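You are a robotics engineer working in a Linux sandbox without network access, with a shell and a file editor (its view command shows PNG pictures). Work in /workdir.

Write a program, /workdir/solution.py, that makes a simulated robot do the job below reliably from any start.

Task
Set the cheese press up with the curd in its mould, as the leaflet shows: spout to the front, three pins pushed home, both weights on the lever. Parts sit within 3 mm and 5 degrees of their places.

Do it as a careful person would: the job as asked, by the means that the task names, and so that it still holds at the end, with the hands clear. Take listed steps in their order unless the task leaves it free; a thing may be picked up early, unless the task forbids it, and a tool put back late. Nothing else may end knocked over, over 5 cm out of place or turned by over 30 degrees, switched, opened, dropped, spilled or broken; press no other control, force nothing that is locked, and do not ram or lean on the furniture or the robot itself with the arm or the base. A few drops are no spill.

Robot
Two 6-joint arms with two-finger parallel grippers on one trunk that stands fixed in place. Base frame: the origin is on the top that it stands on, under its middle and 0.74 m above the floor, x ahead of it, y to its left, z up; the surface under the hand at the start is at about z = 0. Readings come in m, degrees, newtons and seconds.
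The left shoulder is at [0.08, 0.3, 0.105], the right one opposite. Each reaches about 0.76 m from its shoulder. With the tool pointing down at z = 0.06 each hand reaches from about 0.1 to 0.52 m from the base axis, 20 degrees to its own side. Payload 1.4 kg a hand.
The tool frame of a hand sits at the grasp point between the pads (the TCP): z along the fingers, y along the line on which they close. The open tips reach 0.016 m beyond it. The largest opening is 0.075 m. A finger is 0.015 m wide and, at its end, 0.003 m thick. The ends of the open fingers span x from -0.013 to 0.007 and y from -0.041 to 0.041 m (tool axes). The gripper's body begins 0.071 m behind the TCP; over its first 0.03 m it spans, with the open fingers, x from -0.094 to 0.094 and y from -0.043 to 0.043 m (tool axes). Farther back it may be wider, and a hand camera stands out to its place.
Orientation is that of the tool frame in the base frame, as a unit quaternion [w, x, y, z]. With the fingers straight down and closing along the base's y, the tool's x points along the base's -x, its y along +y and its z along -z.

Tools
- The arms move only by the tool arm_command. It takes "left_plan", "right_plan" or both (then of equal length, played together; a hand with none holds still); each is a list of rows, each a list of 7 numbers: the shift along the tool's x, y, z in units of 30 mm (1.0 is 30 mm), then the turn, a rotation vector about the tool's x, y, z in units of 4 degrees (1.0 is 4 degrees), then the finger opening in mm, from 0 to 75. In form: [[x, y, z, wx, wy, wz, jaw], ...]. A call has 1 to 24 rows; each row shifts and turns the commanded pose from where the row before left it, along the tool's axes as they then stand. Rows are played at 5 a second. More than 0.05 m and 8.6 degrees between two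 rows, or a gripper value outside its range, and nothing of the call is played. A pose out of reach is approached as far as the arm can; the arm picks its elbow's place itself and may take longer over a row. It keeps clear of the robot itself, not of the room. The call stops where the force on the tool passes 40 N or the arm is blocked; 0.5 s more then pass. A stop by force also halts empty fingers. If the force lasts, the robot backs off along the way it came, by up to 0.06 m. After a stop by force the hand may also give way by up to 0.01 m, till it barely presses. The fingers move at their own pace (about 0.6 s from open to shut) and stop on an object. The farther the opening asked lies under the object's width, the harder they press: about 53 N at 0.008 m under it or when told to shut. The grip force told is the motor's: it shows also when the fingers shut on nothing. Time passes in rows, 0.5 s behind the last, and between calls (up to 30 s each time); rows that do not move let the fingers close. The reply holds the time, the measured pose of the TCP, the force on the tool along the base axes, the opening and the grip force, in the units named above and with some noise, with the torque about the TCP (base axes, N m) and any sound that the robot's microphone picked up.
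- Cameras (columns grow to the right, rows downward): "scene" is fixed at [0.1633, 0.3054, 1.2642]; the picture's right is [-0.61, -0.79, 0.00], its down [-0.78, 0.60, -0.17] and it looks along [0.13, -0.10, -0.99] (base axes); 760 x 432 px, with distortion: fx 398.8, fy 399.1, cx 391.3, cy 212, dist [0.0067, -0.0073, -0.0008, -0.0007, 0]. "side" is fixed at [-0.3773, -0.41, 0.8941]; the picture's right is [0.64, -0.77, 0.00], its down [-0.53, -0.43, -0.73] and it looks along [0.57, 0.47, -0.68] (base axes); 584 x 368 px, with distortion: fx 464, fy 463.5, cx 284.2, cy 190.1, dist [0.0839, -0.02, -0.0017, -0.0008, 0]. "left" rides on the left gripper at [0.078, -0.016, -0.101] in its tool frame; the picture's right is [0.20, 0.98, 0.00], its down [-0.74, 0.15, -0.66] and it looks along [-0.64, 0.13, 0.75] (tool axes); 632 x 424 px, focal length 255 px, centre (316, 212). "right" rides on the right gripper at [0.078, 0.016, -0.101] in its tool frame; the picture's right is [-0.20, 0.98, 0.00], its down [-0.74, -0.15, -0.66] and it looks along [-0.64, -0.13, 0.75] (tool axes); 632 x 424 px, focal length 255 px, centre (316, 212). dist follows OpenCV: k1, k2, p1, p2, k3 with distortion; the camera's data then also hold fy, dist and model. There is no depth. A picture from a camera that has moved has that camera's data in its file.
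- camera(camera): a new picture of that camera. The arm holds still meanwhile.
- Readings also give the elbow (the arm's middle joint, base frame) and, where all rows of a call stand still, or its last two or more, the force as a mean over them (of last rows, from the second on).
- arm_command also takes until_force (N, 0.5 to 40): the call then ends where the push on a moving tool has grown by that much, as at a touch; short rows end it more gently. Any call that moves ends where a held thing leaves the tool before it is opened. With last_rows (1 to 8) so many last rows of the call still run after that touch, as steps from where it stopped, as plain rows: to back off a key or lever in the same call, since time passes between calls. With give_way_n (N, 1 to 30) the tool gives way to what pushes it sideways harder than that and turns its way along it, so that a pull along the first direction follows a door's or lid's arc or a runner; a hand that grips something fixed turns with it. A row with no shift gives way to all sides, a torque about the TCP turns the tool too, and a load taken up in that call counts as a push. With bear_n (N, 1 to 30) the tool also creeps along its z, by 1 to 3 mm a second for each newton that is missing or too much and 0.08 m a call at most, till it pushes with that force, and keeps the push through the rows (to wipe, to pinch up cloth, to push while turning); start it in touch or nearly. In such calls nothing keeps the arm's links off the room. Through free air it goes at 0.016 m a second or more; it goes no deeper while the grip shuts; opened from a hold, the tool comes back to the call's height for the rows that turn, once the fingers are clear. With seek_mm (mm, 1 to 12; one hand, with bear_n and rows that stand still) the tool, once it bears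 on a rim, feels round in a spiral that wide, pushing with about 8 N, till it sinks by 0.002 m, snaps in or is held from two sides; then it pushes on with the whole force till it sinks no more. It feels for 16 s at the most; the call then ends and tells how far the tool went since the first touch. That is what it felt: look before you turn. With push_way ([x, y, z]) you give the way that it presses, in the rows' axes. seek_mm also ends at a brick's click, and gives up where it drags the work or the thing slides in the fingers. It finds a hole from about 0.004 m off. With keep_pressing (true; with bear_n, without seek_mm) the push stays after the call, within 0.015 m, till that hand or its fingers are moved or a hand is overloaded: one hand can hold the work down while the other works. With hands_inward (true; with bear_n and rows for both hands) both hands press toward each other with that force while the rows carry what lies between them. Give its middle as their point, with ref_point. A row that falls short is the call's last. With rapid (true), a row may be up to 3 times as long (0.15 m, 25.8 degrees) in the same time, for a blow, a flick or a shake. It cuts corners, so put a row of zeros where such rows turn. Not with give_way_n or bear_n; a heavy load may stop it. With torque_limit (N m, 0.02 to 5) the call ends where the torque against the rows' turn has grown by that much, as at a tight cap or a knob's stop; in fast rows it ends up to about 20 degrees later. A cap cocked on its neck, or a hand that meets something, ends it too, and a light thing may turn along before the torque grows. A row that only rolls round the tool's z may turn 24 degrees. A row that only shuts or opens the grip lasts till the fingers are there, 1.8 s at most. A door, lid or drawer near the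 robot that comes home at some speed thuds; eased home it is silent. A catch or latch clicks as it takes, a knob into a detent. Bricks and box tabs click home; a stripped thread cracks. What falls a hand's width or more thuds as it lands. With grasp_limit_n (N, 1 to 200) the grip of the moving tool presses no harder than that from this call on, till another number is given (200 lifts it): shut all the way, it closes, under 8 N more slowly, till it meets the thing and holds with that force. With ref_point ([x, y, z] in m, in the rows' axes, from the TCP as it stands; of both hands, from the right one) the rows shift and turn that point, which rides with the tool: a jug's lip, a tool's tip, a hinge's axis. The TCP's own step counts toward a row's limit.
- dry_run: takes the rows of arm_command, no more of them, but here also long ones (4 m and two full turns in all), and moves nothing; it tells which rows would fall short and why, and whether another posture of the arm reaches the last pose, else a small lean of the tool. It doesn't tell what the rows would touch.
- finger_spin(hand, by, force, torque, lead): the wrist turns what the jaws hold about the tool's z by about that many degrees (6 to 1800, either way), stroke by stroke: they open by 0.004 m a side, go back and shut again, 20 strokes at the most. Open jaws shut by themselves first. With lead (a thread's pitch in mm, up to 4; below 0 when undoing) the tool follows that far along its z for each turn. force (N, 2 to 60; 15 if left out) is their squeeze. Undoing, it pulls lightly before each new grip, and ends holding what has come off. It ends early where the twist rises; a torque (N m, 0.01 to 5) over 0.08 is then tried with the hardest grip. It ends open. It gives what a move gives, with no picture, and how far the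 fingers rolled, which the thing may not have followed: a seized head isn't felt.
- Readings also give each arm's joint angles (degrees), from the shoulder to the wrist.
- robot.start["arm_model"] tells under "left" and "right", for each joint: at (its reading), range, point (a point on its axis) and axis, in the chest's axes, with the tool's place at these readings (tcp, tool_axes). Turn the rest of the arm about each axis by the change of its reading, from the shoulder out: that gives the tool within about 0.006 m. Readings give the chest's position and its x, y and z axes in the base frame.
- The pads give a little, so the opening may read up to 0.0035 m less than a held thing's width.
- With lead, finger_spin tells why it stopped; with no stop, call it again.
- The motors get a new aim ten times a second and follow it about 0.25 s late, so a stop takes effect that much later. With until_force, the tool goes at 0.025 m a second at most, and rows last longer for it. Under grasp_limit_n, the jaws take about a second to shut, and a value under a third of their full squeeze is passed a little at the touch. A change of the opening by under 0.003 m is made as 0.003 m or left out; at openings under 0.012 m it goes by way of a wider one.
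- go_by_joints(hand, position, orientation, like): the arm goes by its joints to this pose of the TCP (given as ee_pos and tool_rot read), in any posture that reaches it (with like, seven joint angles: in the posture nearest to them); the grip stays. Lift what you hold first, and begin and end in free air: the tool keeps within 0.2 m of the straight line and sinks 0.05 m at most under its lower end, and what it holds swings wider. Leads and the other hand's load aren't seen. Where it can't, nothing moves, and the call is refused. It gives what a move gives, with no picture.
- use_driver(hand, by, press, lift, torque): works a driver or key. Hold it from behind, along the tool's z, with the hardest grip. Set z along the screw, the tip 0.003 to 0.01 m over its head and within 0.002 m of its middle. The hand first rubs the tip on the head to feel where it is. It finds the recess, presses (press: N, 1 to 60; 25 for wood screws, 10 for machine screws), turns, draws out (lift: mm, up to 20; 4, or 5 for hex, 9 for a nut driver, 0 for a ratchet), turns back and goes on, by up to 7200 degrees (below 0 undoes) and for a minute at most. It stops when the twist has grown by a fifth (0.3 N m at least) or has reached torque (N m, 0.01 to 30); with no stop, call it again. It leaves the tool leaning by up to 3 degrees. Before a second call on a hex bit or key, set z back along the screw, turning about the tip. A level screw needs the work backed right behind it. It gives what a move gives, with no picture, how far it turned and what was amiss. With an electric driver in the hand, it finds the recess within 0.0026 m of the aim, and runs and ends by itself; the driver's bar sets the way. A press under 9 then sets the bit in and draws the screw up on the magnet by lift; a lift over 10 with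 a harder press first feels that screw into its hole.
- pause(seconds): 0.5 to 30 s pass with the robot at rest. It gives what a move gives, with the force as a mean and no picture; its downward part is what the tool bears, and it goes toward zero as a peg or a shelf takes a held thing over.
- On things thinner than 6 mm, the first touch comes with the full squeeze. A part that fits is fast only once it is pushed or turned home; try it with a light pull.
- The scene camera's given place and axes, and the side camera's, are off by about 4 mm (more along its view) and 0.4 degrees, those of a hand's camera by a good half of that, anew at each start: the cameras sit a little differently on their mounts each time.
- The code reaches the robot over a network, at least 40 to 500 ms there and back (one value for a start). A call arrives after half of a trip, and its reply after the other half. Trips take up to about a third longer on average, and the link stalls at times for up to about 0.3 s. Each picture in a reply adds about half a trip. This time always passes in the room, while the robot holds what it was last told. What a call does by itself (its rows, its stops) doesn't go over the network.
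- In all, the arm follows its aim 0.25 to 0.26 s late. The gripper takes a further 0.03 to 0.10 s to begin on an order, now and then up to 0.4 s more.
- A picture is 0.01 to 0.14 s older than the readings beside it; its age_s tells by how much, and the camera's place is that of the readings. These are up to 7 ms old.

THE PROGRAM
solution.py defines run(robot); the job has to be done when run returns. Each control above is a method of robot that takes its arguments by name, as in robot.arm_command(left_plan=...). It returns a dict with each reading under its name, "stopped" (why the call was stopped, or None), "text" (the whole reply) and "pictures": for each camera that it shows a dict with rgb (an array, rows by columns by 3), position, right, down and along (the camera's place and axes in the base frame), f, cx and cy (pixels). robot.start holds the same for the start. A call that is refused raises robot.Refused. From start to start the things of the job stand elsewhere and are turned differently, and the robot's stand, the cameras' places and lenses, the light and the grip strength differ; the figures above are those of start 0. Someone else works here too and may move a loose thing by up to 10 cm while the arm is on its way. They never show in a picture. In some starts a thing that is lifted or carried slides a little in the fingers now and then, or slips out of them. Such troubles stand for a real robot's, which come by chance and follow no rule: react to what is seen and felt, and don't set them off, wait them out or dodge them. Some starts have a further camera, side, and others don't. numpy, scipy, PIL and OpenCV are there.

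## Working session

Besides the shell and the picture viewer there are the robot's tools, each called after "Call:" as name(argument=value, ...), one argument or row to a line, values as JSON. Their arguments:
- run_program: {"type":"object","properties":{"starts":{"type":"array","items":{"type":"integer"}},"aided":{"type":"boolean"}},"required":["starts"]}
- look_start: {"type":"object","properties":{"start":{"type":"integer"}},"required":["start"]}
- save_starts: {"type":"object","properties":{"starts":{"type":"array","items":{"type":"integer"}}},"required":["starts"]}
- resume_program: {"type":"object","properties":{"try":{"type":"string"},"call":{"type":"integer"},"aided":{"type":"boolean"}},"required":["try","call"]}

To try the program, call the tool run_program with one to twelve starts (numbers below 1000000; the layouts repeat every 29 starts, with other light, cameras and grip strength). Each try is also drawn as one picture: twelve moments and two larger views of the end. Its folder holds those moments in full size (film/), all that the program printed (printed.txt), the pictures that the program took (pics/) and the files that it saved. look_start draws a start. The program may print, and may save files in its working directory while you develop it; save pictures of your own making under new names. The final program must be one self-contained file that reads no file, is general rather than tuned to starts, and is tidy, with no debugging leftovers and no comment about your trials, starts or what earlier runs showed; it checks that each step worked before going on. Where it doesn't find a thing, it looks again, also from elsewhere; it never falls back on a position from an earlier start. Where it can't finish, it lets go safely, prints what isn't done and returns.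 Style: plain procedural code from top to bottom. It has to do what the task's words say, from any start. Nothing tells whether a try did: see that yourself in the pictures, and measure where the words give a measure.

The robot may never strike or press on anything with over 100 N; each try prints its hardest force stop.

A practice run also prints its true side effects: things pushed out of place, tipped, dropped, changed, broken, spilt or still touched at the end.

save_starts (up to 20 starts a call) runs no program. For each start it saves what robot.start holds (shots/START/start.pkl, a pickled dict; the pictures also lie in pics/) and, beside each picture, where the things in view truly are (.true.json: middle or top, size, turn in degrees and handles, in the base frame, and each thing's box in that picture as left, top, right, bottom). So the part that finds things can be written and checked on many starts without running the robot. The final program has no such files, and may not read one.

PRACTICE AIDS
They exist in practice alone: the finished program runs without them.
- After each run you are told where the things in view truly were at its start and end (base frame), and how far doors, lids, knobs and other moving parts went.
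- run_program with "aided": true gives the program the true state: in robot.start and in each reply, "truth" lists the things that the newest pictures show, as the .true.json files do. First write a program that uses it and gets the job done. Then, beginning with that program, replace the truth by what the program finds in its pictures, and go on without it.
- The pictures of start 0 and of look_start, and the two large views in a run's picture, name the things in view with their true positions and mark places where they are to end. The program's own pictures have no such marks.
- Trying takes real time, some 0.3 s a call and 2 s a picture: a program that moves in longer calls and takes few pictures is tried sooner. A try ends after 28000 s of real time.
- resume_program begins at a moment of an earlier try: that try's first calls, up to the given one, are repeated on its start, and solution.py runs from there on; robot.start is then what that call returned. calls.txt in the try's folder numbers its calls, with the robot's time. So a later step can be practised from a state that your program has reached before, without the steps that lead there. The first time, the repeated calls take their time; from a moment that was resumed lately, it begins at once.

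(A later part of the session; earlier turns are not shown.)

```bash
cd /workdir; ls; wc -l src/*.py x0.py x1.py models.py
```

```text
ba.pkl
ba.py
e1.py
e2.py
kin.py
models.py
mont.py
params.json
pics
runs
shots
show.py
solution.py
src
start0
t1.py
t2.py
t3.py
t4.py
t5.py
up.py
v
x0.py
x1.py
  130 src/arm.py
   18 src/shapes.py
  210 src/vis.py
   22 x0.py
   22 x1.py
   80 models.py
  482 total
```

```bash
cd /workdir; cat src/vis.py
```

```text
import numpy as np, cv2
from scipy.spatial import ConvexHull
from scipy.spatial.transform import Rotation

def unit(v):
    v = np.asarray(v, float)
    return v / np.maximum(np.linalg.norm(v, axis=-1, keepdims=True), 1e-12)
def pose(p=(0,0,0), R=None):
    T = np.eye(4); T[:3,3] = p
    if R is not None: T[:3,:3] = R
    return T
def spin(v): return Rotation.from_rotvec(v).as_matrix()
def rx(d): return pose(R=spin([np.radians(d),0,0]))
def ry(d): return pose(R=spin([0,np.radians(d),0]))
def rz(d): return pose(R=spin([0,0,np.radians(d)]))
def inv(T): return pose(-T[:3,:3].T @ T[:3,3], T[:3,:3].T)
def place(T, X): return np.asarray(X) @ T[:3,:3].T + T[:3,3]
def rotvec(R): return Rotation.from_matrix(R[:3,:3]).as_rotvec()
def nudged(T, d, about=None):
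    c = T[:3,3] if about is None else about
    Q = spin(d[3:])
    return pose(c + d[:3] + Q @ (T[:3,3] - c), Q @ T[:3,:3])
def offset(A, B):
    return np.r_[A[:3,3] - B[:3,3], rotvec(A[:3,:3] @ B[:3,:3].T)]

OUTLINE, CREASE, FLANK = 0, 1, 2
def edge_rows(P, T, N1, N2, radius, kind, stuff):
    P = np.atleast_2d(P); E = np.zeros((len(P), 15))
    E[:,0:3], E[:,3:6], E[:,6:9], E[:,9:12], E[:,12:] = P, T, N1, N2, (radius, kind, stuff)
    if kind != FLANK:
        E[:,0:3] -= radius * (E[:,6:9] + E[:,9:12]) / (1 + np.sum(E[:,6:9] * E[:,9:12], 1))[:,None]
    return E
def line(a, b, n1, n2, stuff, kind=CREASE, radius=0.0):
    a, b = np.array(a, float), np.array(b, float)
    n = COUNT(np.linalg.norm(b - a))
    s = (np.arange(n)[:,None] + 1.0) / (n + 1)
    return edge_rows(a + s * (b - a), unit(b - a), n1, n2, radius, kind, stuff)
_counts=[];_ci=[None]
def COUNT(L, step=0.004, least=2):
    n=int(max(least, min(24, round(L / step))))
    if _ci[0] is None: _counts.append(n); return n
    _ci[0]+=1; return _counts[_ci[0]-1]
def hull(corners, stuff, kind=OUTLINE, radius=0.0):
    corners = np.array(corners, float); H = ConvexHull(corners); rows = []
    found=[]
    for i, (tri, near) in enumerate(zip(H.simplices, H.neighbors)):
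        for k in range(3):
            n1, n2 = H.equations[i,:3], H.equations[near[k],:3]
            if near[k] > i and n1 @ n2 < 0.99999:
                a, b = sorted(np.delete(tri, k))
                found.append((a,b,n1,n2))
    for a,b,n1,n2 in sorted(found,key=lambda f:f[:2]): rows.append(line(corners[a], corners[b], n1, n2, stuff, kind, radius))
    return {'edges': np.vstack(rows), 'solids': [np.unique(H.equations.round(7), axis=0)], 'corners':[corners]}
def slab(x0, x1, y0, y1, z):
    return [(x, y, z) for x in (x0, x1) for y in (y0, y1)]
def box(x0, x1, y0, y1, z0, z1, stuff, kind=OUTLINE, radius=0.0):
    return hull(slab(x0, x1, y0, y1, z0) + slab(x0, x1, y0, y1, z1), stuff, kind, radius)
def rim(r, z, up, out, stuff, kind=CREASE, radius=0.0, slope=0.0):
    n = COUNT(2 * np.pi * r, 0.003, 12) * (2 if r>0.02 else 1)
    a = (np.arange(n) + 0.5) * 2 * np.pi / n
    e = np.c_[np.cos(a), np.sin(a), 0 * a]
    return {'edges': edge_rows(e * r + (0,0,z), np.cross((0,0,1), e), (0,0,up), unit(out * e - (0,0,slope)), radius, kind, stuff), 'solids': [], 'corners':[]}
def drum(r, z0, z1, stuff, kind=CREASE, radius=0.0, r0=None):
    r0 = r if r0 is None else r0
    n = COUNT(z1 - z0, 0.003); s=(np.arange(n) + 1.0) / (n + 1)
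    rows = [rim(r, z1, 1, 1, stuff, kind, radius, (r-r0)/(z1-z0))['edges'], rim(r0, z0, -1, 1, stuff, OUTLINE, radius,(r-r0)/(z1-z0))['edges']]
    for way in (1, -1):
        E = edge_rows(np.c_[0*s, 0*s, z0 + s * (z1 - z0)], (0,0,way), 0, 0, r, FLANK, stuff); E[:,12] = r0 + s * (r - r0)
        rows.append(E)
    a = np.arange(16) * np.pi / 8
    ring = np.c_[np.cos(a), np.sin(a), 0 * a]
    corners = np.vstack([ring * r0 + (0,0,z0), ring * r + (0,0,z1)])
    return {'edges': np.vstack(rows), 'solids': [np.unique(ConvexHull(corners).equations.round(7), axis=0)], 'corners':[corners]}
def marks(*rows): return {'edges': np.vstack(rows), 'solids': [], 'corners':[]}
def join(*shapes):
    return {'edges': np.vstack([s['edges'] for s in shapes]), 'solids': [b for s in shapes for b in s['solids']], 'corners':[b for s in shapes for b in s['corners']]}
def shifted(shape, T):
    E = shape['edges'].copy(); E[:,0:3] = place(T, E[:,0:3])
    for k in (3, 6, 9): E[:,k:k+3] = E[:,k:k+3] @ T[:3,:3].T
    return {'edges': E, 'solids': [b @ inv(T) for b in shape['solids']], 'corners':[place(T,c) for c in shape['corners']]}

ANY, WOOD, RED, GREEN, BLACK, PALE, METAL = range(7)
def make_view(pic):
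    rgb = pic['rgb'].astype(np.float32) / 255
    U, _, V = np.linalg.svd(np.array([pic['right'], pic['down'], pic['along']], float).T)
    lab = cv2.cvtColor(cv2.GaussianBlur(rgb, (0,0), 0.6), cv2.COLOR_RGB2Lab)
    return {'T': pose(pic['position'], U @ V), 'f': np.array([pic['f'], pic.get('fy', pic['f'])]), 'c': np.array([pic['cx'], pic['cy']])+CSHIFT,
            'dist': np.array(pic.get('dist', np.zeros(5))), 'lab': lab, 'rgb': pic['rgb']}
CSHIFT=np.array([-0.5,-0.5])
def project(view, X, T=None):
    Y = place(inv(view['T'] if T is None else T), X)
    z = np.maximum(Y[...,2], 1e-3); x, y = Y[...,0] / z, Y[...,1] / z
    if view['dist'].any():
        k1, k2, p1, p2, k3 = view['dist']; r = np.minimum(x*x + y*y, 2.0); d = 1 + r * (k1 + r * (k2 + r * k3))
        x, y = x*d + 2*p1*x*y + p2*(r + 2*x*x), y*d + p1*(r + 2*y*y) + 2*p2*x*y
    return np.stack([x, y], -1) * view['f'] + view['c']
def hidden(eye, X, solids, shrink=0.0006):
    out = np.zeros(len(X), bool); D = X - eye
    for B in solids:
        a = B[:,:3] @ eye + B[:,3] + shrink; b = D @ B[:,:3].T
        b[np.abs(b) < 1e-9] = 1e-9
        t = -a / b
        out |= np.maximum(np.where(b < 0, t, 0).max(1), 0) < np.minimum(np.where(b > 0, t, 1).min(1), 1)
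    return out
def contour(E, eye):
    v = E[:,0:3] - eye; T = E[:,3:6]
    across = v - T * np.sum(v * T, 1)[:,None]; d = np.linalg.norm(across, axis=1); u = across / d[:,None]
    m = np.cross(T, u); mean = E[:,6:9] + E[:,9:12]
    m *= np.where(np.sum(m * mean, 1) < 0, -1, 1)[:,None]
    k = np.minimum(E[:,12] / d, 0.9)[:,None]; m = m * np.sqrt(1 - k * k) - u * k
    f1, f2 = np.sum(E[:,6:9] * u, 1), np.sum(E[:,9:12] * u, 1)
    outline = (E[:,13] == FLANK) | (f1 * f2 < 0)
    crease = (E[:,13] == CREASE) & (f1 < -0.15) & (f2 < -0.15)
    X = E[:,0:3] + E[:,12:13] * np.where(crease[:,None], unit(mean), m)
    return X, m, outline, crease
def likeness(lab, stuff):
    L, a, b = lab[...,0], lab[...,1], lab[...,2]
    soft = lambda x: np.clip(0.5 + x, 0, 1)
    return np.select([stuff == WOOD, stuff == RED, stuff == GREEN, stuff == BLACK, stuff == PALE],
                     [soft((b - 4 - 0.06*L) / 5) * soft((1.3*b + 4 - a) / 6), soft((a - 14) / 8) * soft((a - 0.9*b) / 6), soft((-a - 10) / 6), soft((32 - L) / 10) * soft((b + 12) / 6) * soft((8-b)/6), soft((L - 30) / 15) * soft((b + 12) / 6)], 1.0)
def probe(view, shape, blockers, reach, Tcam=None):
    Tcam = view['T'] if Tcam is None else Tcam
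    E = shape['edges']; eye = Tcam[:3,3]
    X, m, outline, crease = contour(E, eye)
    uv = project(view, X, Tcam); h, w = view['lab'].shape[:2]
    keep = (outline | crease) & ((X - eye) @ Tcam[:3,2] > 0.02) & (uv > 4).all(1) & (uv < (w - 5, h - 5)).all(1)
    idx = np.flatnonzero(keep)
    idx = idx[~hidden(eye, X[idx] + m[idx] * (outline * (0.0004 + 0.42 * E[:,12] * (E[:,13] != FLANK)))[idx,None], shape['solids'])]
    idx = idx[~hidden(eye, X[idx], blockers)]
    if len(idx) < 3: return None
    X, m, uv, outline = X[idx], m[idx], uv[idx], outline[idx]
    t = project(view, X + 1e-4 * E[idx,3:6], Tcam) - uv; t = unit(t)
    n = np.c_[-t[:,1], t[:,0]]
    n *= np.where(np.sum(n * (project(view, X + 1e-4 * m, Tcam) - uv), 1) < 0, -1, 1)[:,None]
    d = np.arange(-2 * reach - 5, 2 * reach + 6) * 0.5
    prof = 0
    for s in (-1, 0, 1):
        g = (uv[:,None] + d[None,:,None] * n[:,None] + s * t[:,None]).astype(np.float32)
        prof = prof + cv2.remap(view['lab'], g, None, cv2.INTER_CUBIC if reach<6 else cv2.INTER_LINEAR, borderMode=cv2.BORDER_REPLICATE) / 3
    grad = np.linalg.norm((prof[:,7:-3] - prof[:,3:-7]) * (0.7, 1, 1), axis=2)
    like = likeness(prof[:,1:-9], E[idx,14][:,None])
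    like = np.where(outline[:,None], like, np.maximum(like, likeness(prof[:,9:-1], E[idx,14][:,None])))
    return {'idx': idx, 'X': X, 'uv': uv, 'n': n, 'grad': grad, 'like': like, 'd': d[5:-5], 'outline': outline}
def peaks(pr, at, width):
    g = pr['grad']; c = g[:,1:-1]
    top = (c >= g[:,:-2]) & (c > g[:,2:]) & (c > 3.0)
    pos = pr['d'][1:-1] + 0.25 * (g[:,:-2] - g[:,2:]) / np.minimum(g[:,:-2] - 2 * c + g[:,2:], -1e-6)
    power = c / (c + 10) * pr['like'][:,1:-1] * top
    best = np.argmax(power / (1 + ((pos - at[:,None]) / width) ** 2), 1); i = np.arange(len(g))
    return pos[i,best], power[i,best]
def sensitivity(view, pr, about, Tcam=None):
    J = np.zeros((len(pr['X']), 6))
    for k in range(3):
        J[:,k] = np.sum((project(view, pr['X'] + 1e-5 * np.eye(3)[k], Tcam) - pr['uv']) * pr['n'], 1) / 1e-5
    J[:,3:] = np.cross(pr['X'] - about, J[:,:3])
    return J
def draw(view, shapes, blockers=(), s=2, im=None,col=(0,255,0),Tcam=None):
    if im is None: im=cv2.resize(view['rgb'][...,::-1],None,fx=s,fy=s,interpolation=cv2.INTER_CUBIC)
    for sh in shapes:
        pr=probe(view,sh,list(blockers),2,Tcam)
        if pr is None: continue
        for p,o in zip(pr['uv'],pr['outline']): cv2.circle(im,tuple(((p+0.5)*s*16-8).astype(int)),int(16*max(1,s/3)),col if o else (255,0,255),-1,cv2.LINE_AA,4)
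    return im
def coarse(probes, Js, rng):
    J = np.vstack(Js); k = J.shape[1]; n = probes[0]['grad'].shape[1]
    g = np.vstack([p['grad'] for p in probes]); like = np.vstack([p['like'] for p in probes])
    top = np.zeros(g.shape, bool); top[:,1:-1] = (g[:,1:-1] >= g[:,:-2]) & (g[:,1:-1] > g[:,2:])
    power = (np.maximum(g - 2, 0) / (g + 8) * like * top).astype(np.float32)
    pick = rng.permutation(len(J))[:260]; J, power = J[pick], power[pick]
    rows = np.arange(len(J)) * n; spread = np.sqrt(np.mean(np.sum(J * J, 1)))
    Z = rng.normal(size=(1500, k)); Z[0] = 0; width = max(1.5, spread / 4); scale = 1.0
    root = np.linalg.cholesky(np.linalg.inv(J.T @ J / len(J) + np.eye(k) * 1.0))
    while True:
        S = power.copy(); w = int(2 * width * 1.5)
        for s in range(1, min(w, n - 1) + 1):
            f = np.float32(np.exp(-0.5 * (s / (2 * width / 1.5)) ** 2))
            S[:,s:] = np.maximum(S[:,s:], power[:,:-s] * f); S[:,:-s] = np.maximum(S[:,:-s], power[:,s:] * f)
        S[:,0] = S[:,-1] = 0
        at = np.clip(np.rint(2 * (Z @ J.T)).astype(int) + n // 2, 0, n - 1)
        score = S.ravel()[at + rows].mean(1) - 0.004 * np.sum(Z * Z, 1)
        order = np.argsort(-score)
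        if width <= 1.0: return Z[order[0]]
        keep = Z[order[:30]]
        Z = np.vstack([keep, keep[rng.integers(0, 30, 600)] + rng.normal(size=(600, k)) @ root.T * width * 0.45])
        width *= 0.75
def align(views, shape, blockers, about, basis, reaches=(12, 5, 3, 3)):
    """Rigid correction D of `shape` that fits the pictures. basis: 6 x k one-sigma twists about `about`."""
    rng = np.random.default_rng(0); k = basis.shape[1]; z = np.zeros(k); H = np.eye(k); out = None
    for reach in reaches:
        D = nudged(np.eye(4), basis @ z, about); back = inv(D)
        probes, Js = [], []
        for view in views:
            Tc = back @ view['T']
            pr = probe(view, shape, blockers + [b @ D for b in view.get('mask', [])], reach, Tc)
            if pr:
                probes.append(pr); Js.append(sensitivity(view, pr, about, Tc) @ np.kron(np.eye(2), back[:3,:3]) @ basis)
        if not probes: return {'D': D, 'share': 0.0, 'count': 0, 'z': z, 'info': np.eye(k), 'rms': 9}
        step = coarse(probes, Js, rng) if reach > 6 else np.zeros(k)
        J = np.vstack(Js)
        for width in ((2.0, 1.2, 0.8, 0.8) if reach > 3 else (1.0, 0.7, 0.6, 0.6)):
            found = [peaks(pr, j @ step, 1.5 * width) for pr, j in zip(probes, Js)]
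            pos, power = (np.concatenate(c) for c in zip(*found))
            r = pos - J @ step; w = power / (1 + (r / width) ** 2) ** 2 / 0.7 ** 2
            H = (J.T * w) @ J + np.eye(k)
            step = step + np.linalg.solve(H, J.T @ (w * r) - z - step)
        z = z + step
    good = (np.abs(r) < 1.0) & (power > 0.15)
    return {'D': nudged(np.eye(4), basis @ z, about), 'share': good.mean(), 'count': int(good.sum()), 'z': z, 'info': H, 'rms': float(np.sqrt(np.mean(r[good]**2))) if good.any() else 9}
def loose(mm, deg): return np.diag([mm * 1e-3] * 3 + [np.radians(deg)] * 3)
def flat(mm, deg=0): return loose(mm, deg)[:, [0, 1, 5] if deg else [0, 1]]
```

```bash
cd /workdir; cat src/shapes.py src/arm.py x0.py x1.py
```

```text
def cross_hole(x, y, z, r, way):
    return shifted(rim(r, 0, 1, -1, WOOD), pose((x, y, z)) @ ry(90 * way))
def press_shape():
    S = [box(-0.067, 0.067, -0.1396, 0.1396, 0, 0.0217, WOOD, radius=0.002)]
    for s in (1, -1):
        y = 0.1002 * s
        S.append(box(-0.0226, 0.0226, y - 0.0177, y + 0.0177, 0.017, 0.14, WOOD, radius=0.0015))
        for u in (1, -1):
            S.append(cross_hole(0.0125 * u, y, 0.1523, 0.0041, u))
            S.append(shifted(drum(0.0039, 0.02, 0.0305, WOOD), pose((0.0429 * u, 0.0429 * s, 0))))
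            S.append(shifted(rim(0.0035, 0.0228, 1, 1, ANY), pose((0.0541 * u, 0.1273 * s, 0))))
    S.append(hull(slab(-0.0125, 0.0125, -0.112, -0.0884, 0.138) + slab(-0.0125, 0.0125, -0.112, -0.0884, 0.1705) + slab(-0.0107, 0.0107, -0.1102, -0.0902, 0.1732), WOOD))
    for u in (1, -1):
        S.append(hull(slab(0.0076 * u, 0.0125 * u, 0.0884, 0.112, 0.138) + slab(0.0076 * u, 0.0125 * u, 0.0884, 0.112, 0.2223) + slab(0.0076 * u, 0.0107 * u, 0.0902, 0.1102, 0.225), WOOD))
        S.append(cross_hole(0.0125 * u, 0.1002, 0.2056, 0.0041, u))
    S.append(dict(box(-0.0125, 0.0125, 0.087, 0.1134, 0.138, 0.191, WOOD), edges=np.zeros((0, 15))))
    return join(*S)

SIDE = {'left': 1, 'right': -1}
LOWEST = np.array([-148.0, -88, 2, -88, 2, -118])
HIGHEST = np.array([173.0, 118, 175, 88, 178, 118])
DOWN = pose(R=np.diag([-1.0, 1, -1]))
CAL_MEAN = np.r_[np.zeros(10), -0.8, 0.07, 0.08, 0.25, 0.3, np.zeros(6)]
CAL_SIGMA = np.r_[1, 1, 1.5, 3.5, 1.5, 3, 12, 6, 5, 0.5, 0.5, 0.05, 0.1, 0.15, 0.3, 2, 2, 2, 0.25, 0.25, 0.25]
def hinge(axis, deg, p=(0, 0, 0)):
    a = np.radians(deg); i, j = (axis + 1) % 3, (axis + 2) % 3
    T = np.zeros(np.shape(a) + (4, 4)) + pose(p)
    T[..., i, i] = T[..., j, j] = np.cos(a); T[..., j, i] = np.sin(a); T[..., i, j] = -np.sin(a)
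    return T
def link_frames(hand, q):
    s = SIDE[hand]
    F = [hinge(2, -s * q[..., 0], (0.06, 0.3 * s, 0.105))]
    for T in (hinge(1, q[..., 1], (0.02, 0, 0)), hinge(1, q[..., 2] - 90, (0, 0, 0.264)), hinge(1, q[..., 3] - 90, (0.245, 0, 0.06)),
              hinge(0, s * (q[..., 4] - 90), (0, 0, -0.074)), hinge(2, s * q[..., 5]), pose((-0.044, 0, -0.1662)) @ DOWN):
        F.append(F[-1] @ T)
    return F
def solve_joints(hand, T):
    s = SIDE[hand]; x, z = T[..., :3, 0], T[..., :3, 2]
    W = T[..., :3, 3] - 0.044 * x - 0.1662 * z - (0.06, 0.3 * s, 0.105)
    az = np.arctan2(W[..., 1], W[..., 0]); c, n = np.cos(az), np.sin(az)
    pitch = np.arctan2(z[..., 0] * c + z[..., 1] * n, -z[..., 2])
    r = np.hypot(W[..., 0], W[..., 1]) - 0.02 - 0.074 * np.sin(pitch); h = W[..., 2] + 0.074 * np.cos(pitch)
    upper, fore = 0.264, np.hypot(0.245, 0.06)
    k = (r * r + h * h - upper ** 2 - fore ** 2) / (2 * upper * fore)
    bend = np.arccos(np.where(np.abs(k) < 1, k, np.nan))
    q1 = np.arctan2(r, h) - np.arctan2(fore * np.sin(bend), upper + fore * k); q2 = bend + np.arctan2(0.06, 0.245)
    back = -np.stack([c * np.cos(pitch), n * np.cos(pitch), np.sin(pitch)], -1)
    roll = np.arctan2(np.sum(np.cross(back, x) * z, -1), np.sum(back * x, -1))
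    swing = np.arcsin(np.clip(z[..., 1] * c - z[..., 0] * n, -1, 1))
    return np.degrees(np.stack([-s * az, q1, q2, np.pi - pitch - q1 - q2, np.pi / 2 + s * swing, -s * roll], -1))
def joint_room(q):
    return np.nan_to_num(np.minimum(q - LOWEST, HIGHEST - q).min(-1), nan=-99.0)
def joint_slack(hand, q, cal):
    F = link_frames(hand, q); out = np.zeros(q.shape) + cal[:6]
    masses = ((1, 1.5, (0, 0, 0.13, 1)), (2, 1.0, (0.12, 0, 0.05, 1)), (3, 0.45, (0.03, 0, -0.05, 1)), (4, 0.4, (0, 0, -0.02, 1)), (5, 0.8, (0, 0, -0.08, 1)))
    for j in range(1, 5):
        axis = F[j][..., :3, 1] if j < 4 else SIDE[hand] * F[j][..., :3, 0]
        arm = sum(9.81 * m * ((F[k] @ np.array(c))[..., :3] - F[j][..., :3, 3]) for k, m, c in masses if k >= j)
        out[..., j] += cal[10 + j] * (arm[..., 0] * axis[..., 1] - arm[..., 1] * axis[..., 0])
    return out
def stand(cal):
    return pose(cal[6:9] * 1e-3) @ rx(cal[9]) @ ry(cal[10])
def true_frames(arm, q, cal=None):
    cal = arm['cal'] if cal is None else cal; B = stand(cal)
    return [B @ F for F in link_frames(arm['hand'], q + joint_slack(arm['hand'], q, cal))]
def joints_for(arm, T):
    q = solve_joints(arm['hand'], inv(stand(arm['cal'])) @ T)
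    return q - joint_slack(arm['hand'], q - arm['cal'][:6], arm['cal'])
def mount(arm, cal=None):
    cal = arm['cal'] if cal is None else cal
    return nudged(arm['mount'], np.r_[cal[15:18] * 1e-3, np.radians(cal[18:21])])
def tool(arm):
    return true_frames(arm, arm['q'])[6]
def read_pose(reply, hand):
    w, x, y, z = reply[hand + '_tool_rot']
    return pose(reply[hand + '_ee_pos'], Rotation.from_quat([x, y, z, w]).as_matrix())
def note(job, reply):
    for hand, arm in job['arms'].items():
        arm['q'] = solve_joints(hand, read_pose(reply, hand))
        arm['gap'] = reply[hand + '_finger_gap']; arm['force'] = np.array(reply[hand + '_contact_force'])
def new_arm(start, hand):
    return {'hand': hand, 'cal': CAL_MEAN.copy(), 'spread': np.diag(CAL_SIGMA ** 2), 'sights': [], 'jaw': 75.0, 'holds': None,
            'mount': inv(read_pose(start, hand)) @ make_view(start['pictures'][hand])['T']}
def twists(A, B, about):
    D = A @ np.linalg.inv(B)
    return np.concatenate([(D[..., :3, :3] @ about[..., None])[..., 0] + D[..., :3, 3] - about, Rotation.from_matrix(D[..., :3, :3]).as_rotvec()], -1)
def camera_slopes(arm, q, about):
    now = true_frames(arm, q)[6] @ mount(arm)
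    tried = [arm['cal'] + 0.01 * d for d in np.eye(len(CAL_MEAN))]
    return now, np.stack([twists(true_frames(arm, q, c)[6] @ mount(arm, c), now, about) / 0.01 for c in tried], -1)
def recalibrate(arm):
    q, seen, about, info = (np.array(c) for c in zip(*arm['sights']))
    floor = np.repeat(loose(0.7, 0.15)[None] ** 2, len(q), 0); floor[-1] = loose(0.1, 0.03) ** 2
    weight = np.linalg.inv(np.linalg.inv(info + 1e-3 * np.eye(6)) + floor)
    for _ in range(3):
        now, J = camera_slopes(arm, q, about); r = twists(seen, now, about)
        trust = 1 / (1 + np.einsum('ni,nij,nj->n', r, weight, r) / 30) if _ else np.ones(len(q)); trust[-1] = 1
        JW = np.einsum('nik,nij,n->nkj', J, weight, trust)
        H = np.einsum('nkj,njl->kl', JW, J) + np.diag(CAL_SIGMA ** -2.0)
        arm['cal'] = arm['cal'] + np.linalg.solve(H, np.einsum('nkj,nj->k', JW, r) + (CAL_MEAN - arm['cal']) / CAL_SIGMA ** 2)
    arm['spread'] = np.linalg.inv(H)
def rows_through(start, poses, jaw):
    rows = []
    for T in poses:
        step = inv(start) @ T; start = T
        rows.append([float(v) for v in np.r_[step[:3, 3] / 0.03, np.degrees(rotvec(step)) / 4, jaw]])
    return rows
def play(job, arm, qs, **options):
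    hand = arm['hand']
    rows = rows_through(link_frames(hand, arm['q'])[6], link_frames(hand, np.array(qs))[6], arm['jaw'])
    for i in range(0, len(rows), 24):
        reply = job['robot'].arm_command(**{hand + '_plan': rows[i:i + 24]}, **options); note(job, reply)
        if reply['stopped']: break
    return reply
def between(A, B, n):
    d = offset(B, A)
    return np.array([nudged(A, d * (i + 1) / n) for i in range(n)])
def glide(job, arm, T, step=0.02, rest=1, **options):
    now = tool(arm); d = offset(T, now)
    n = int(max(1, np.ceil(np.linalg.norm(d[:3]) / step), np.ceil(np.degrees(np.linalg.norm(d[3:])) / 5)))
    qs = joints_for(arm, between(now, T, n))
    if joint_room(qs).min() < 0: print('LIMIT', arm['hand'], joint_room(qs).min())
    return play(job, arm, list(qs) + [qs[-1]] * rest, **options)
def set_jaw(job, arm, mm, **options):
    arm['jaw'] = float(mm)
    reply = job['robot'].arm_command(**{arm['hand'] + '_plan': [[0.0] * 6 + [arm['jaw']]] * 2}, **options); note(job, reply)
    return reply
def hand_view(job, arm):
    view = make_view(job['robot'].camera(camera=arm['hand'])['pictures'][arm['hand']])
    arm['q'] = solve_joints(arm['hand'], view['T'] @ inv(arm['mount']))
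    view['T'] = tool(arm) @ mount(arm); view['mask'] = [b @ inv(tool(arm)) for b in finger_mask(arm['gap'])]
    return view
def sight(job, arm, view, shape, blockers=[]):
    about = tool(arm)[:3, 3]
    _, J = camera_slopes(arm, arm['q'], about)
    basis = np.linalg.cholesky(J @ arm['spread'] @ J.T + loose(0.8, 0.2) ** 2)
    wide = 255 * (np.linalg.norm(basis[3:]) + np.linalg.norm(basis[:3]) / 0.2)
    fit = align([view], shape, blockers, about, basis, (50, 20, 8, 4, 3) if wide > 15 else (16, 7, 4, 3) if wide > 5 else (7, 4, 3))
    if fit['share'] > 0.55 and fit['count'] > 40:
        back = np.linalg.inv(basis)
        arm['sights'].append((arm['q'], inv(fit['D']) @ view['T'], about, back.T @ (fit['info'] - np.eye(6)) @ back / 3))
        old = tool(arm); recalibrate(arm)
        view['T'] = tool(arm) @ mount(arm); view['mask'] = [b @ inv(tool(arm)) for b in finger_mask(arm['gap'])]
        print('sight', arm['hand'], round(fit['share'], 2), fit['count'], np.round(offset(tool(arm), old) * [1e3, 1e3, 1e3, 57.3, 57.3, 57.3], 1))
        return True
    print('sight failed', arm['hand'], round(fit['share'], 2), fit['count'])
    return False

import pickle
def finger_mask(gap):
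    S=[]
    for s in(1,-1):
        g=gap/2
        S+=hull([(x,s*(g+y),z) for x,y,z in[(-0.004,-0.002,0.019),(0.008,-0.002,0.019),(-0.004,0.006,0.019),(0.008,0.006,0.019),(0.012,-0.002,-0.05),(-0.035,-0.002,-0.06),(0.012,0.026,-0.05),(-0.035,0.026,-0.06)]],ANY)['solids']
    return S+box(-0.1,-0.005,-0.06,0.06,-0.2,-0.06,ANY)['solids']
def aimed(p,yaw,tilt): return pose(p)@rz(yaw)@ry(-tilt)@DOWN
def setup(robot):
    np.set_printoptions(precision=2,suppress=True,linewidth=170)
    st=robot.start
    job={'robot':robot,'arms':{h:new_arm(st,h) for h in SIDE}}; note(job,st)
    yp=[t for t in st['truth'] if t['name']=='plunger stand'][0]['centre'][1]-0.0144
    job['press']=pose((0.358,yp,0)); PR=shifted(press_shape(),job['press']); job['PR']=PR
    for h,s in SIDE.items(): glide(job,job['arms'][h],aimed((0.28,0.33*s,0.24),0,28))
    for h,s in SIDE.items():
        arm=job['arms'][h]
        for x,y,z,yaw,tilt in [(0.25,0.15,0.22,-30,20),(0.24,0.02,0.2,-10,20),(0.24,0.05,0.17,-50,10),(0.26,0.16,0.26,-30,33),(0.22,0.25,0.18,-40,10)]:
            glide(job,arm,aimed((x,yp+s*y,z),s*yaw,tilt)); sight(job,arm,hand_view(job,arm),PR)
        print(arm['cal']); glide(job,arm,aimed((0.25,0.42*s,0.22),30*s,25))
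    return job
def run(robot):
    job=setup(robot); L,R=job['arms']['left'],job['arms']['right']; out=[]
    glide(job,R,aimed((0.25,-0.2,0.24),40,30)); glide(job,R,aimed((0.28,-0.04,0.27),50,75))
    for yaw,tilt,jaw in ((-40,25,75),(50,0,75),(50,0,0),(0,15,40)):
        glide(job,L,aimed((0.33 if yaw<0 else 0.27,0.22,0.24 if tilt>20 else 0.16),yaw,tilt)); set_jaw(job,L,jaw)
        v=hand_view(job,R); out.append(({k:v[k] for k in v if k!='lab'},true_frames(L,L['q']),L['gap']))
    own=[]
    for jaw in(75,50,25,0):
        set_jaw(job,L,jaw); v=hand_view(job,L); own.append((v['rgb'],L['gap'],L['mount'],mount(L)))
    pickle.dump((out,own),open('log.pkl','wb'))
    glide(job,R,aimed((0.25,-0.2,0.24),40,30)); glide(job,R,aimed((0.25,-0.42,0.22),-30,25))
    glide(job,L,aimed((0.2,0.25,0.16),0,15));T=aimed((0.25,0.25,0.05),0,0); glide(job,L,T)
    print('err',offset(tool(L),T)*1e3)
    for d in [(0.5,0,0),(0.5,0,0),(-0.5,0,0),(-0.5,0,0),(-1,0,0),(1,0,0),(0,0.5,0),(0,0.5,0),(0,-0.5,0),(0,-0.5,0),(0,-1,0),(0,0,0.5),(0,0,0.5),(0,0,-0.5),(0,0,-0.5),(0,0,-1),(0,0,0)]:
        A=tool(L); glide(job,L,pose(np.array(d)*1e-3)@A); print(d,offset(tool(L),A)[:3]*1e3,L['force'])
    glide(job,L,aimed((0.25,0.25,0.024),0,0))
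    for i in range(14):
        r=robot.arm_command(left_plan=[[0,0,2/30,0,0,0,0],[0]*7,[0]*7]); note(job,r); print('down',tool(L)[:3,3]*1e3,L['force'],r['stopped'])
        if r['stopped']: break
    glide(job,L,aimed((0.25,0.25,0.04),0,0)); print(tool(L)[:3,3]*1e3); glide(job,L,aimed((0.25,0.25,0.03),0,0))
    r=glide(job,L,aimed((0.25,0.25,0.0),0,0),step=0.002,until_force=4); print(r['text'][:400],tool(L)[:3,3]*1e3)
    glide(job,L,aimed((0.25,0.25,0.1),0,0)); print(tool(L)[:3,3]*1e3)
```

```bash
cd /workdir; cat models.py; cat params.json; cat mont.py; ls runs runs/006_start8 shots/0 shots/0/pics
```

```text
import sys; sys.path.insert(0,'src')
from vis import *
import vis,pickle,json,os
P0=dict(bx=67,by=140,bh=16,br=1.5,px=23,py=18,pc=100,ph=127,pr=1.5,tx=13,ty=13,t1=161,t2=222,cz=5,cx=2,h1=139,h2=203,hr=4.5,slot=7,slotz=188,sx=43.5,sr=3.5,sh=25,wx=55,wy=128,wr=4,wz=16.5,
 Bl=130,Bw=23,Bh=24,Bs=14,Bc=100,Br=7.5,Bp=4.5,
 Nw=8,Nh=8,Nl=28,Nr=4,Ne=1.5,
 Wr=26,Wh=17,Wi=4.5,
 Ur=20,Uz=62,Uh=74,Us=7,
 Fr=29,Fz=10,Fk=12,Fh=34,
 Cr=29,Cr0=29,Ch=58,Ce=1.5,
 Mr=33,Mi=30,Mh=78,
 Tr=56,Ti=54,Tr0=53,Th=18,Tq=36,Tqi=34,Tqz=6,Tw=6,Tz=8,
 L0=136,L1=132,Lw=6,Lh=20,Lk=20,Lt=10,Lx=120,Lz=10,Lp=124,Lr=3.5,Ld=12,Ldz=14,Lph=55)
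if os.path.exists('params.json'): P0.update(json.load(open('params.json')))
class O:
    def __init__(s,d):
        for k,v in d.items(): setattr(s,k,v*1e-3)
def hole_x(x,y,z,r,up): return shifted(rim(r,0,1,-1,WOOD),pose((x,y,z))@ry(90*up))
def press(p):
    S=[box(-p.bx,p.bx,-p.by,p.by,0,p.bh,WOOD,radius=p.br)]
    for s in(1,-1):
        y=s*p.pc
        S.append(box(-p.px,p.px,y-p.py,y+p.py,p.bh-0.005,p.ph,WOOD,radius=p.pr))
        for u in(1,-1):
            S.append(hole_x(u*p.tx,y,p.h1,p.hr,u))
            S.append(shifted(drum(p.sr,p.bh-0.002,p.sh,WOOD),pose((u*p.sx,s*p.sx,0))))
            S.append(shifted(rim(p.wr,p.wz,1,1,ANY),pose((u*p.wx,s*p.wy,0))))
    y=-p.pc
    S.append(hull(slab(-p.tx,p.tx,y-p.ty,y+p.ty,p.ph-0.004)+slab(-p.tx,p.tx,y-p.ty,y+p.ty,p.t1-p.cz)+slab(-p.tx+p.cx,p.tx-p.cx,y-p.ty+p.cx,y+p.ty-p.cx,p.t1),WOOD))
    y=p.pc
    S.append(box(-p.tx,p.tx,y-p.ty,y+p.ty,p.ph-0.004,p.slotz,WOOD))
    for u in(1,-1):
        S.append(hull(slab(u*p.slot,u*p.tx,y-p.ty,y+p.ty,p.slotz-0.004)+slab(u*p.slot,u*p.tx,y-p.ty,y+p.ty,p.t2-p.cz)+slab(u*p.slot,u*(p.tx-p.cx),y-p.ty+p.cx,y+p.ty-p.cx,p.t2),WOOD))
        S.append(hole_x(u*p.tx,y,p.h2,p.hr,u))
    return join(*S)
def beam(p):  # long axis y
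    S=[box(-p.Bw,p.Bw,-p.Bl,p.Bl,0,p.Bh,WOOD,CREASE),rim(p.Br,p.Bh,1,-1,WOOD),rim(p.Br,0,-1,-1,WOOD)]
    for s in(1,-1):
        c=np.array([0,s*p.Bc,0])
        for z,up in((p.Bh,1),(0,-1)):
          for n in np.array([(1,0,0),(-1,0,0),(0,1,0),(0,-1,0)],float):
            t=np.cross((0,0,1),n); S.append(marks(line(c+(0,0,z)+p.Bs*(n-t),c+(0,0,z)+p.Bs*(n+t),(0,0,up),-n,WOOD)))
        for u in(1,-1): S.append(hole_x(u*p.Bw,s*p.Bc,p.Bh/2,p.Bp,u))
    return join(*S)
def pin(p):  # tip toward +x, origin at middle of length, axis at z=0
    return join(box(-0.039,-0.039+p.Nl,-p.Nw,p.Nw,-p.Nh,p.Nh,RED,radius=p.Ne),shifted(drum(p.Nr,-0.041+p.Nl,0.039,WOOD,OUTLINE,0.001),ry(90)))
def weight(p): return join(drum(p.Wr,0,p.Wh,BLACK,OUTLINE),rim(p.Wi,p.Wh,1,-1,BLACK))
def plunger(p): return join(drum(p.Ur,p.Uz,p.Uh,WOOD),drum(p.Us,0,p.Uz+0.002,WOOD,OUTLINE))
def follower(p): return join(drum(p.Fr,0,p.Fz,GREEN),drum(p.Fk,p.Fz-0.002,p.Fh,GREEN))
def curd(p): return drum(p.Cr,0,p.Ch,PALE,OUTLINE,p.Ce,p.Cr0)
def mould(p): return join(drum(p.Mr,0,p.Mh,PALE,OUTLINE),rim(p.Mi,p.Mh,1,-1,PALE))
def tray(p):  # spout toward -x
    d=drum(p.Tr,0,p.Th,ANY,CREASE,0,p.Tr0); d['solids']=[]
    ring=join(rim(p.Tq,p.Tqz,1,1,ANY),rim(p.Tqi,p.Tqz,1,-1,ANY))
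    return join(d,rim(p.Ti,p.Th,1,-1,ANY),ring,shifted(drum(p.Tw,0.056,0.082,ANY,OUTLINE),pose((0,0,p.Tz))@ry(-90)))
def lever(p):  # hole end toward +y
    body=hull([(x,y,z) for x in(-p.Lw,p.Lw) for y,z in((p.L0,0),(p.L0,p.Lh),(p.Lk,p.Lh),(-p.L1,p.Lt),(-p.L1,0))],WOOD,CREASE)
    return join(body,hole_x(p.Lw,p.Lx,p.Lz,p.hr,1),hole_x(-p.Lw,p.Lx,p.Lz,p.hr,-1),shifted(join(drum(p.Lr,p.Ldz-0.001,p.Lph,WOOD,OUTLINE),drum(p.Ld,p.Ldz-0.003,p.Ldz,ANY,OUTLINE)),pose((0,-p.Lp,0))))
BUILD=dict(press=press,beam=beam,pin=pin,weight=weight,plunger=plunger,follower=follower,curd=curd,mould=mould,tray=tray,lever=lever)
def truth_poses(tr):
    out=[]
    for t in tr:
        n=t['name'].split()[-1]
        if n not in BUILD: continue
        c=np.array(t['centre']);c[2]=t['foot_top_z'][0]; a=t['yaw']
        if n=='pin': T=pose(t['centre'])@rz(a+90)
        elif n=='tray': T=pose(c)@rz(a+90)@pose((0.013,0,0))
        else: T=pose(c)@rz(a+90)
        out.append((n,T))
    return out
def tool_pose(r,h):
    q=r[h+'_tool_rot']; return pose(r[h+'_ee_pos'],Rotation.from_quat([q[1],q[2],q[3],q[0]]).as_matrix())
def finger_mask(gap):
    S=[]
    for s in(1,-1):
        g=gap/2
        S+=hull([(x,s*(g+y),z) for x,y,z in[(-0.004,-0.002,0.019),(0.008,-0.002,0.019),(-0.004,0.006,0.019),(0.008,0.006,0.019),(0.012,-0.002,-0.05),(-0.035,-0.002,-0.06),(0.012,0.026,-0.05),(-0.035,0.026,-0.06)]],ANY)['solids']
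    return S+box(-0.1,-0.005,-0.06,0.06,-0.2,-0.06,ANY)['solids']
def mount(start,h):
    st=pickle.load(open(f'shots/{start}/start.pkl','rb')); return inv(tool_pose(st,h))@make_view(st['pictures'][h])['T']
{"bx": 66.99491492871584, "by": 139.514851672411, "bh": 21.568581583463523, "br": 2, "px": 22.580141263570425, "py": 17.675356937542702, "pc": 100.17464063997978, "ph": 139.9449957892197, "pr": 1.5, "tx": 12.65233381669429, "ty": 11.694227855053382, "t1": 173.21679353277014, "t2": 225.0019503111591, "cz": 2.686328761728095, "cx": 1.7755323257962197, "h1": 152.27950291674355, "h2": 205.52654155788363, "hr": 4.073489572411765, "slot": 7.639039591101753, "slotz": 191.129005980861, "sx": 42.91725206884763, "sr": 3.8846402292187294, "sh": 30.50216522708285, "wx": 54.074969708672526, "wy": 127.32117404511294, "wr": 3.527206240579974, "wz": 22.847108625579775, "Bl": 130, "Bw": 23, "Bh": 24, "Bs": 12.70001516591862, "Bc": 100.21494368625729, "Br": 8.08177994430258, "Bp": 5.629304985312729, "Nw": 8, "Nh": 8, "Nl": 27.484632725787673, "Nr": 3.9981782893318925, "Ne": 2, "Wr": 26, "Wh": 17, "Wi": 4.7237242326417235, "Ur": 20, "Uz": 60.29516115351438, "Uh": 74, "Us": 7.600128430873016, "Fr": 29, "Fz": 10.705718299542832, "Fk": 13.551929982514187, "Fh": 34, "Cr": 29, "Cr0": 28.365015158841487, "Ch": 58, "Ce": 4.846743252135645, "Mr": 33, "Mi": 29.7035503681882, "Mh": 78, "Tr": 56, "Ti": 56.116724805366545, "Tr0": 53.023016340329754, "Th": 18, "Tq": 36.203296447916586, "Tqi": 33.42040229909941, "Tqz": 5.033723531888485, "Tw": 6.8939690568535985, "Tz": 10.204534697415772, "L0": 136, "L1": 136.53858155487043, "Lw": 7.076416970248784, "Lh": 25.256063077193062, "Lk": 35.649890077839835, "Lt": 8.794552187796869, "Lx": 113.61449913506436, "Lz": 12.210387027257365, "Lp": 121.9408999293401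, "Lr": 3.344231484611794, "Ld": 12, "Ldz": 14.237424970118438, "Lph": 55}import sys,cv2,numpy as np
out=sys.argv[1]; cols=int(sys.argv[2]); s=float(sys.argv[3])
ims=[]
for p in sys.argv[4:]:
    im=cv2.imread(p)
    if 'left' in p or 'right' in p: im=im[::-1,::-1].copy()
    im=cv2.resize(im,(int(632*s),int(424*s)),interpolation=cv2.INTER_CUBIC if s>1 else cv2.INTER_AREA)
    cv2.putText(im,p.split('/')[-1][:-4],(5,20),0,0.6,(0,255,255),2); ims.append(im)
while len(ims)%cols: ims.append(np.zeros_like(ims[0]))
cv2.imwrite(out,np.vstack([np.hstack(ims[i:i+cols]) for i in range(0,len(ims),cols)]))
runs:
003_start2
004_start0
005_start16
005_start3
005_start8
006_start8

runs/006_start8:
calls.txt
film
film.png
log.pkl
pics
printed.txt
solution.py

shots/0:
pics
start.pkl

shots/0/pics:
000_left.json
000_left.png
000_left.true.json
000_right.json
000_right.png
000_right.true.json
000_scene.json
000_scene.png
000_scene.true.json
000_side.json
000_side.png
000_side.true.json
```

View /workdir/start0/pics/000_side.png

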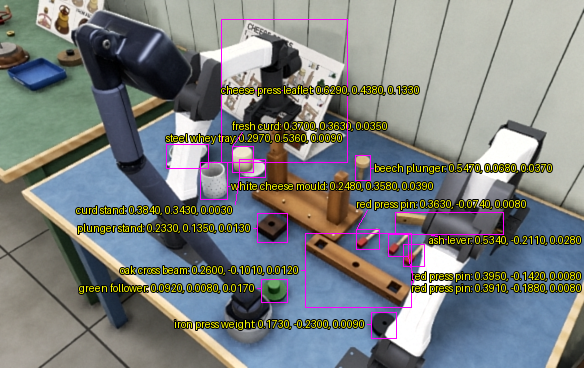

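```bash
cd /workdir; cat > g1.py <<'E'
import pickle,cv2,numpy as np
out,own=pickle.load(open('runs/006_start8/log.pkl','rb'))
ims=[cv2.resize(v['rgb'][::-1,::-1,::-1],None,fx=1,fy=1) for v,F,g in out]
cv2.imwrite('v/a.png',np.vstack([np.hstack(ims[:2]),np.hstack(ims[2:])]))
ims=[v[0][::-1,::-1,::-1] for v in own]
cv2.imwrite('v/b.png',np.vstack([np.hstack(ims[:2]),np.hstack(ims[2:])]))
print([g for v,F,g in out],[o[1] for o in own])
E
python3 g1.py
```

```text
[0.075, 0.075, 0.0, 0.04] [0.075, 0.0499, 0.0251, 0.0]
```

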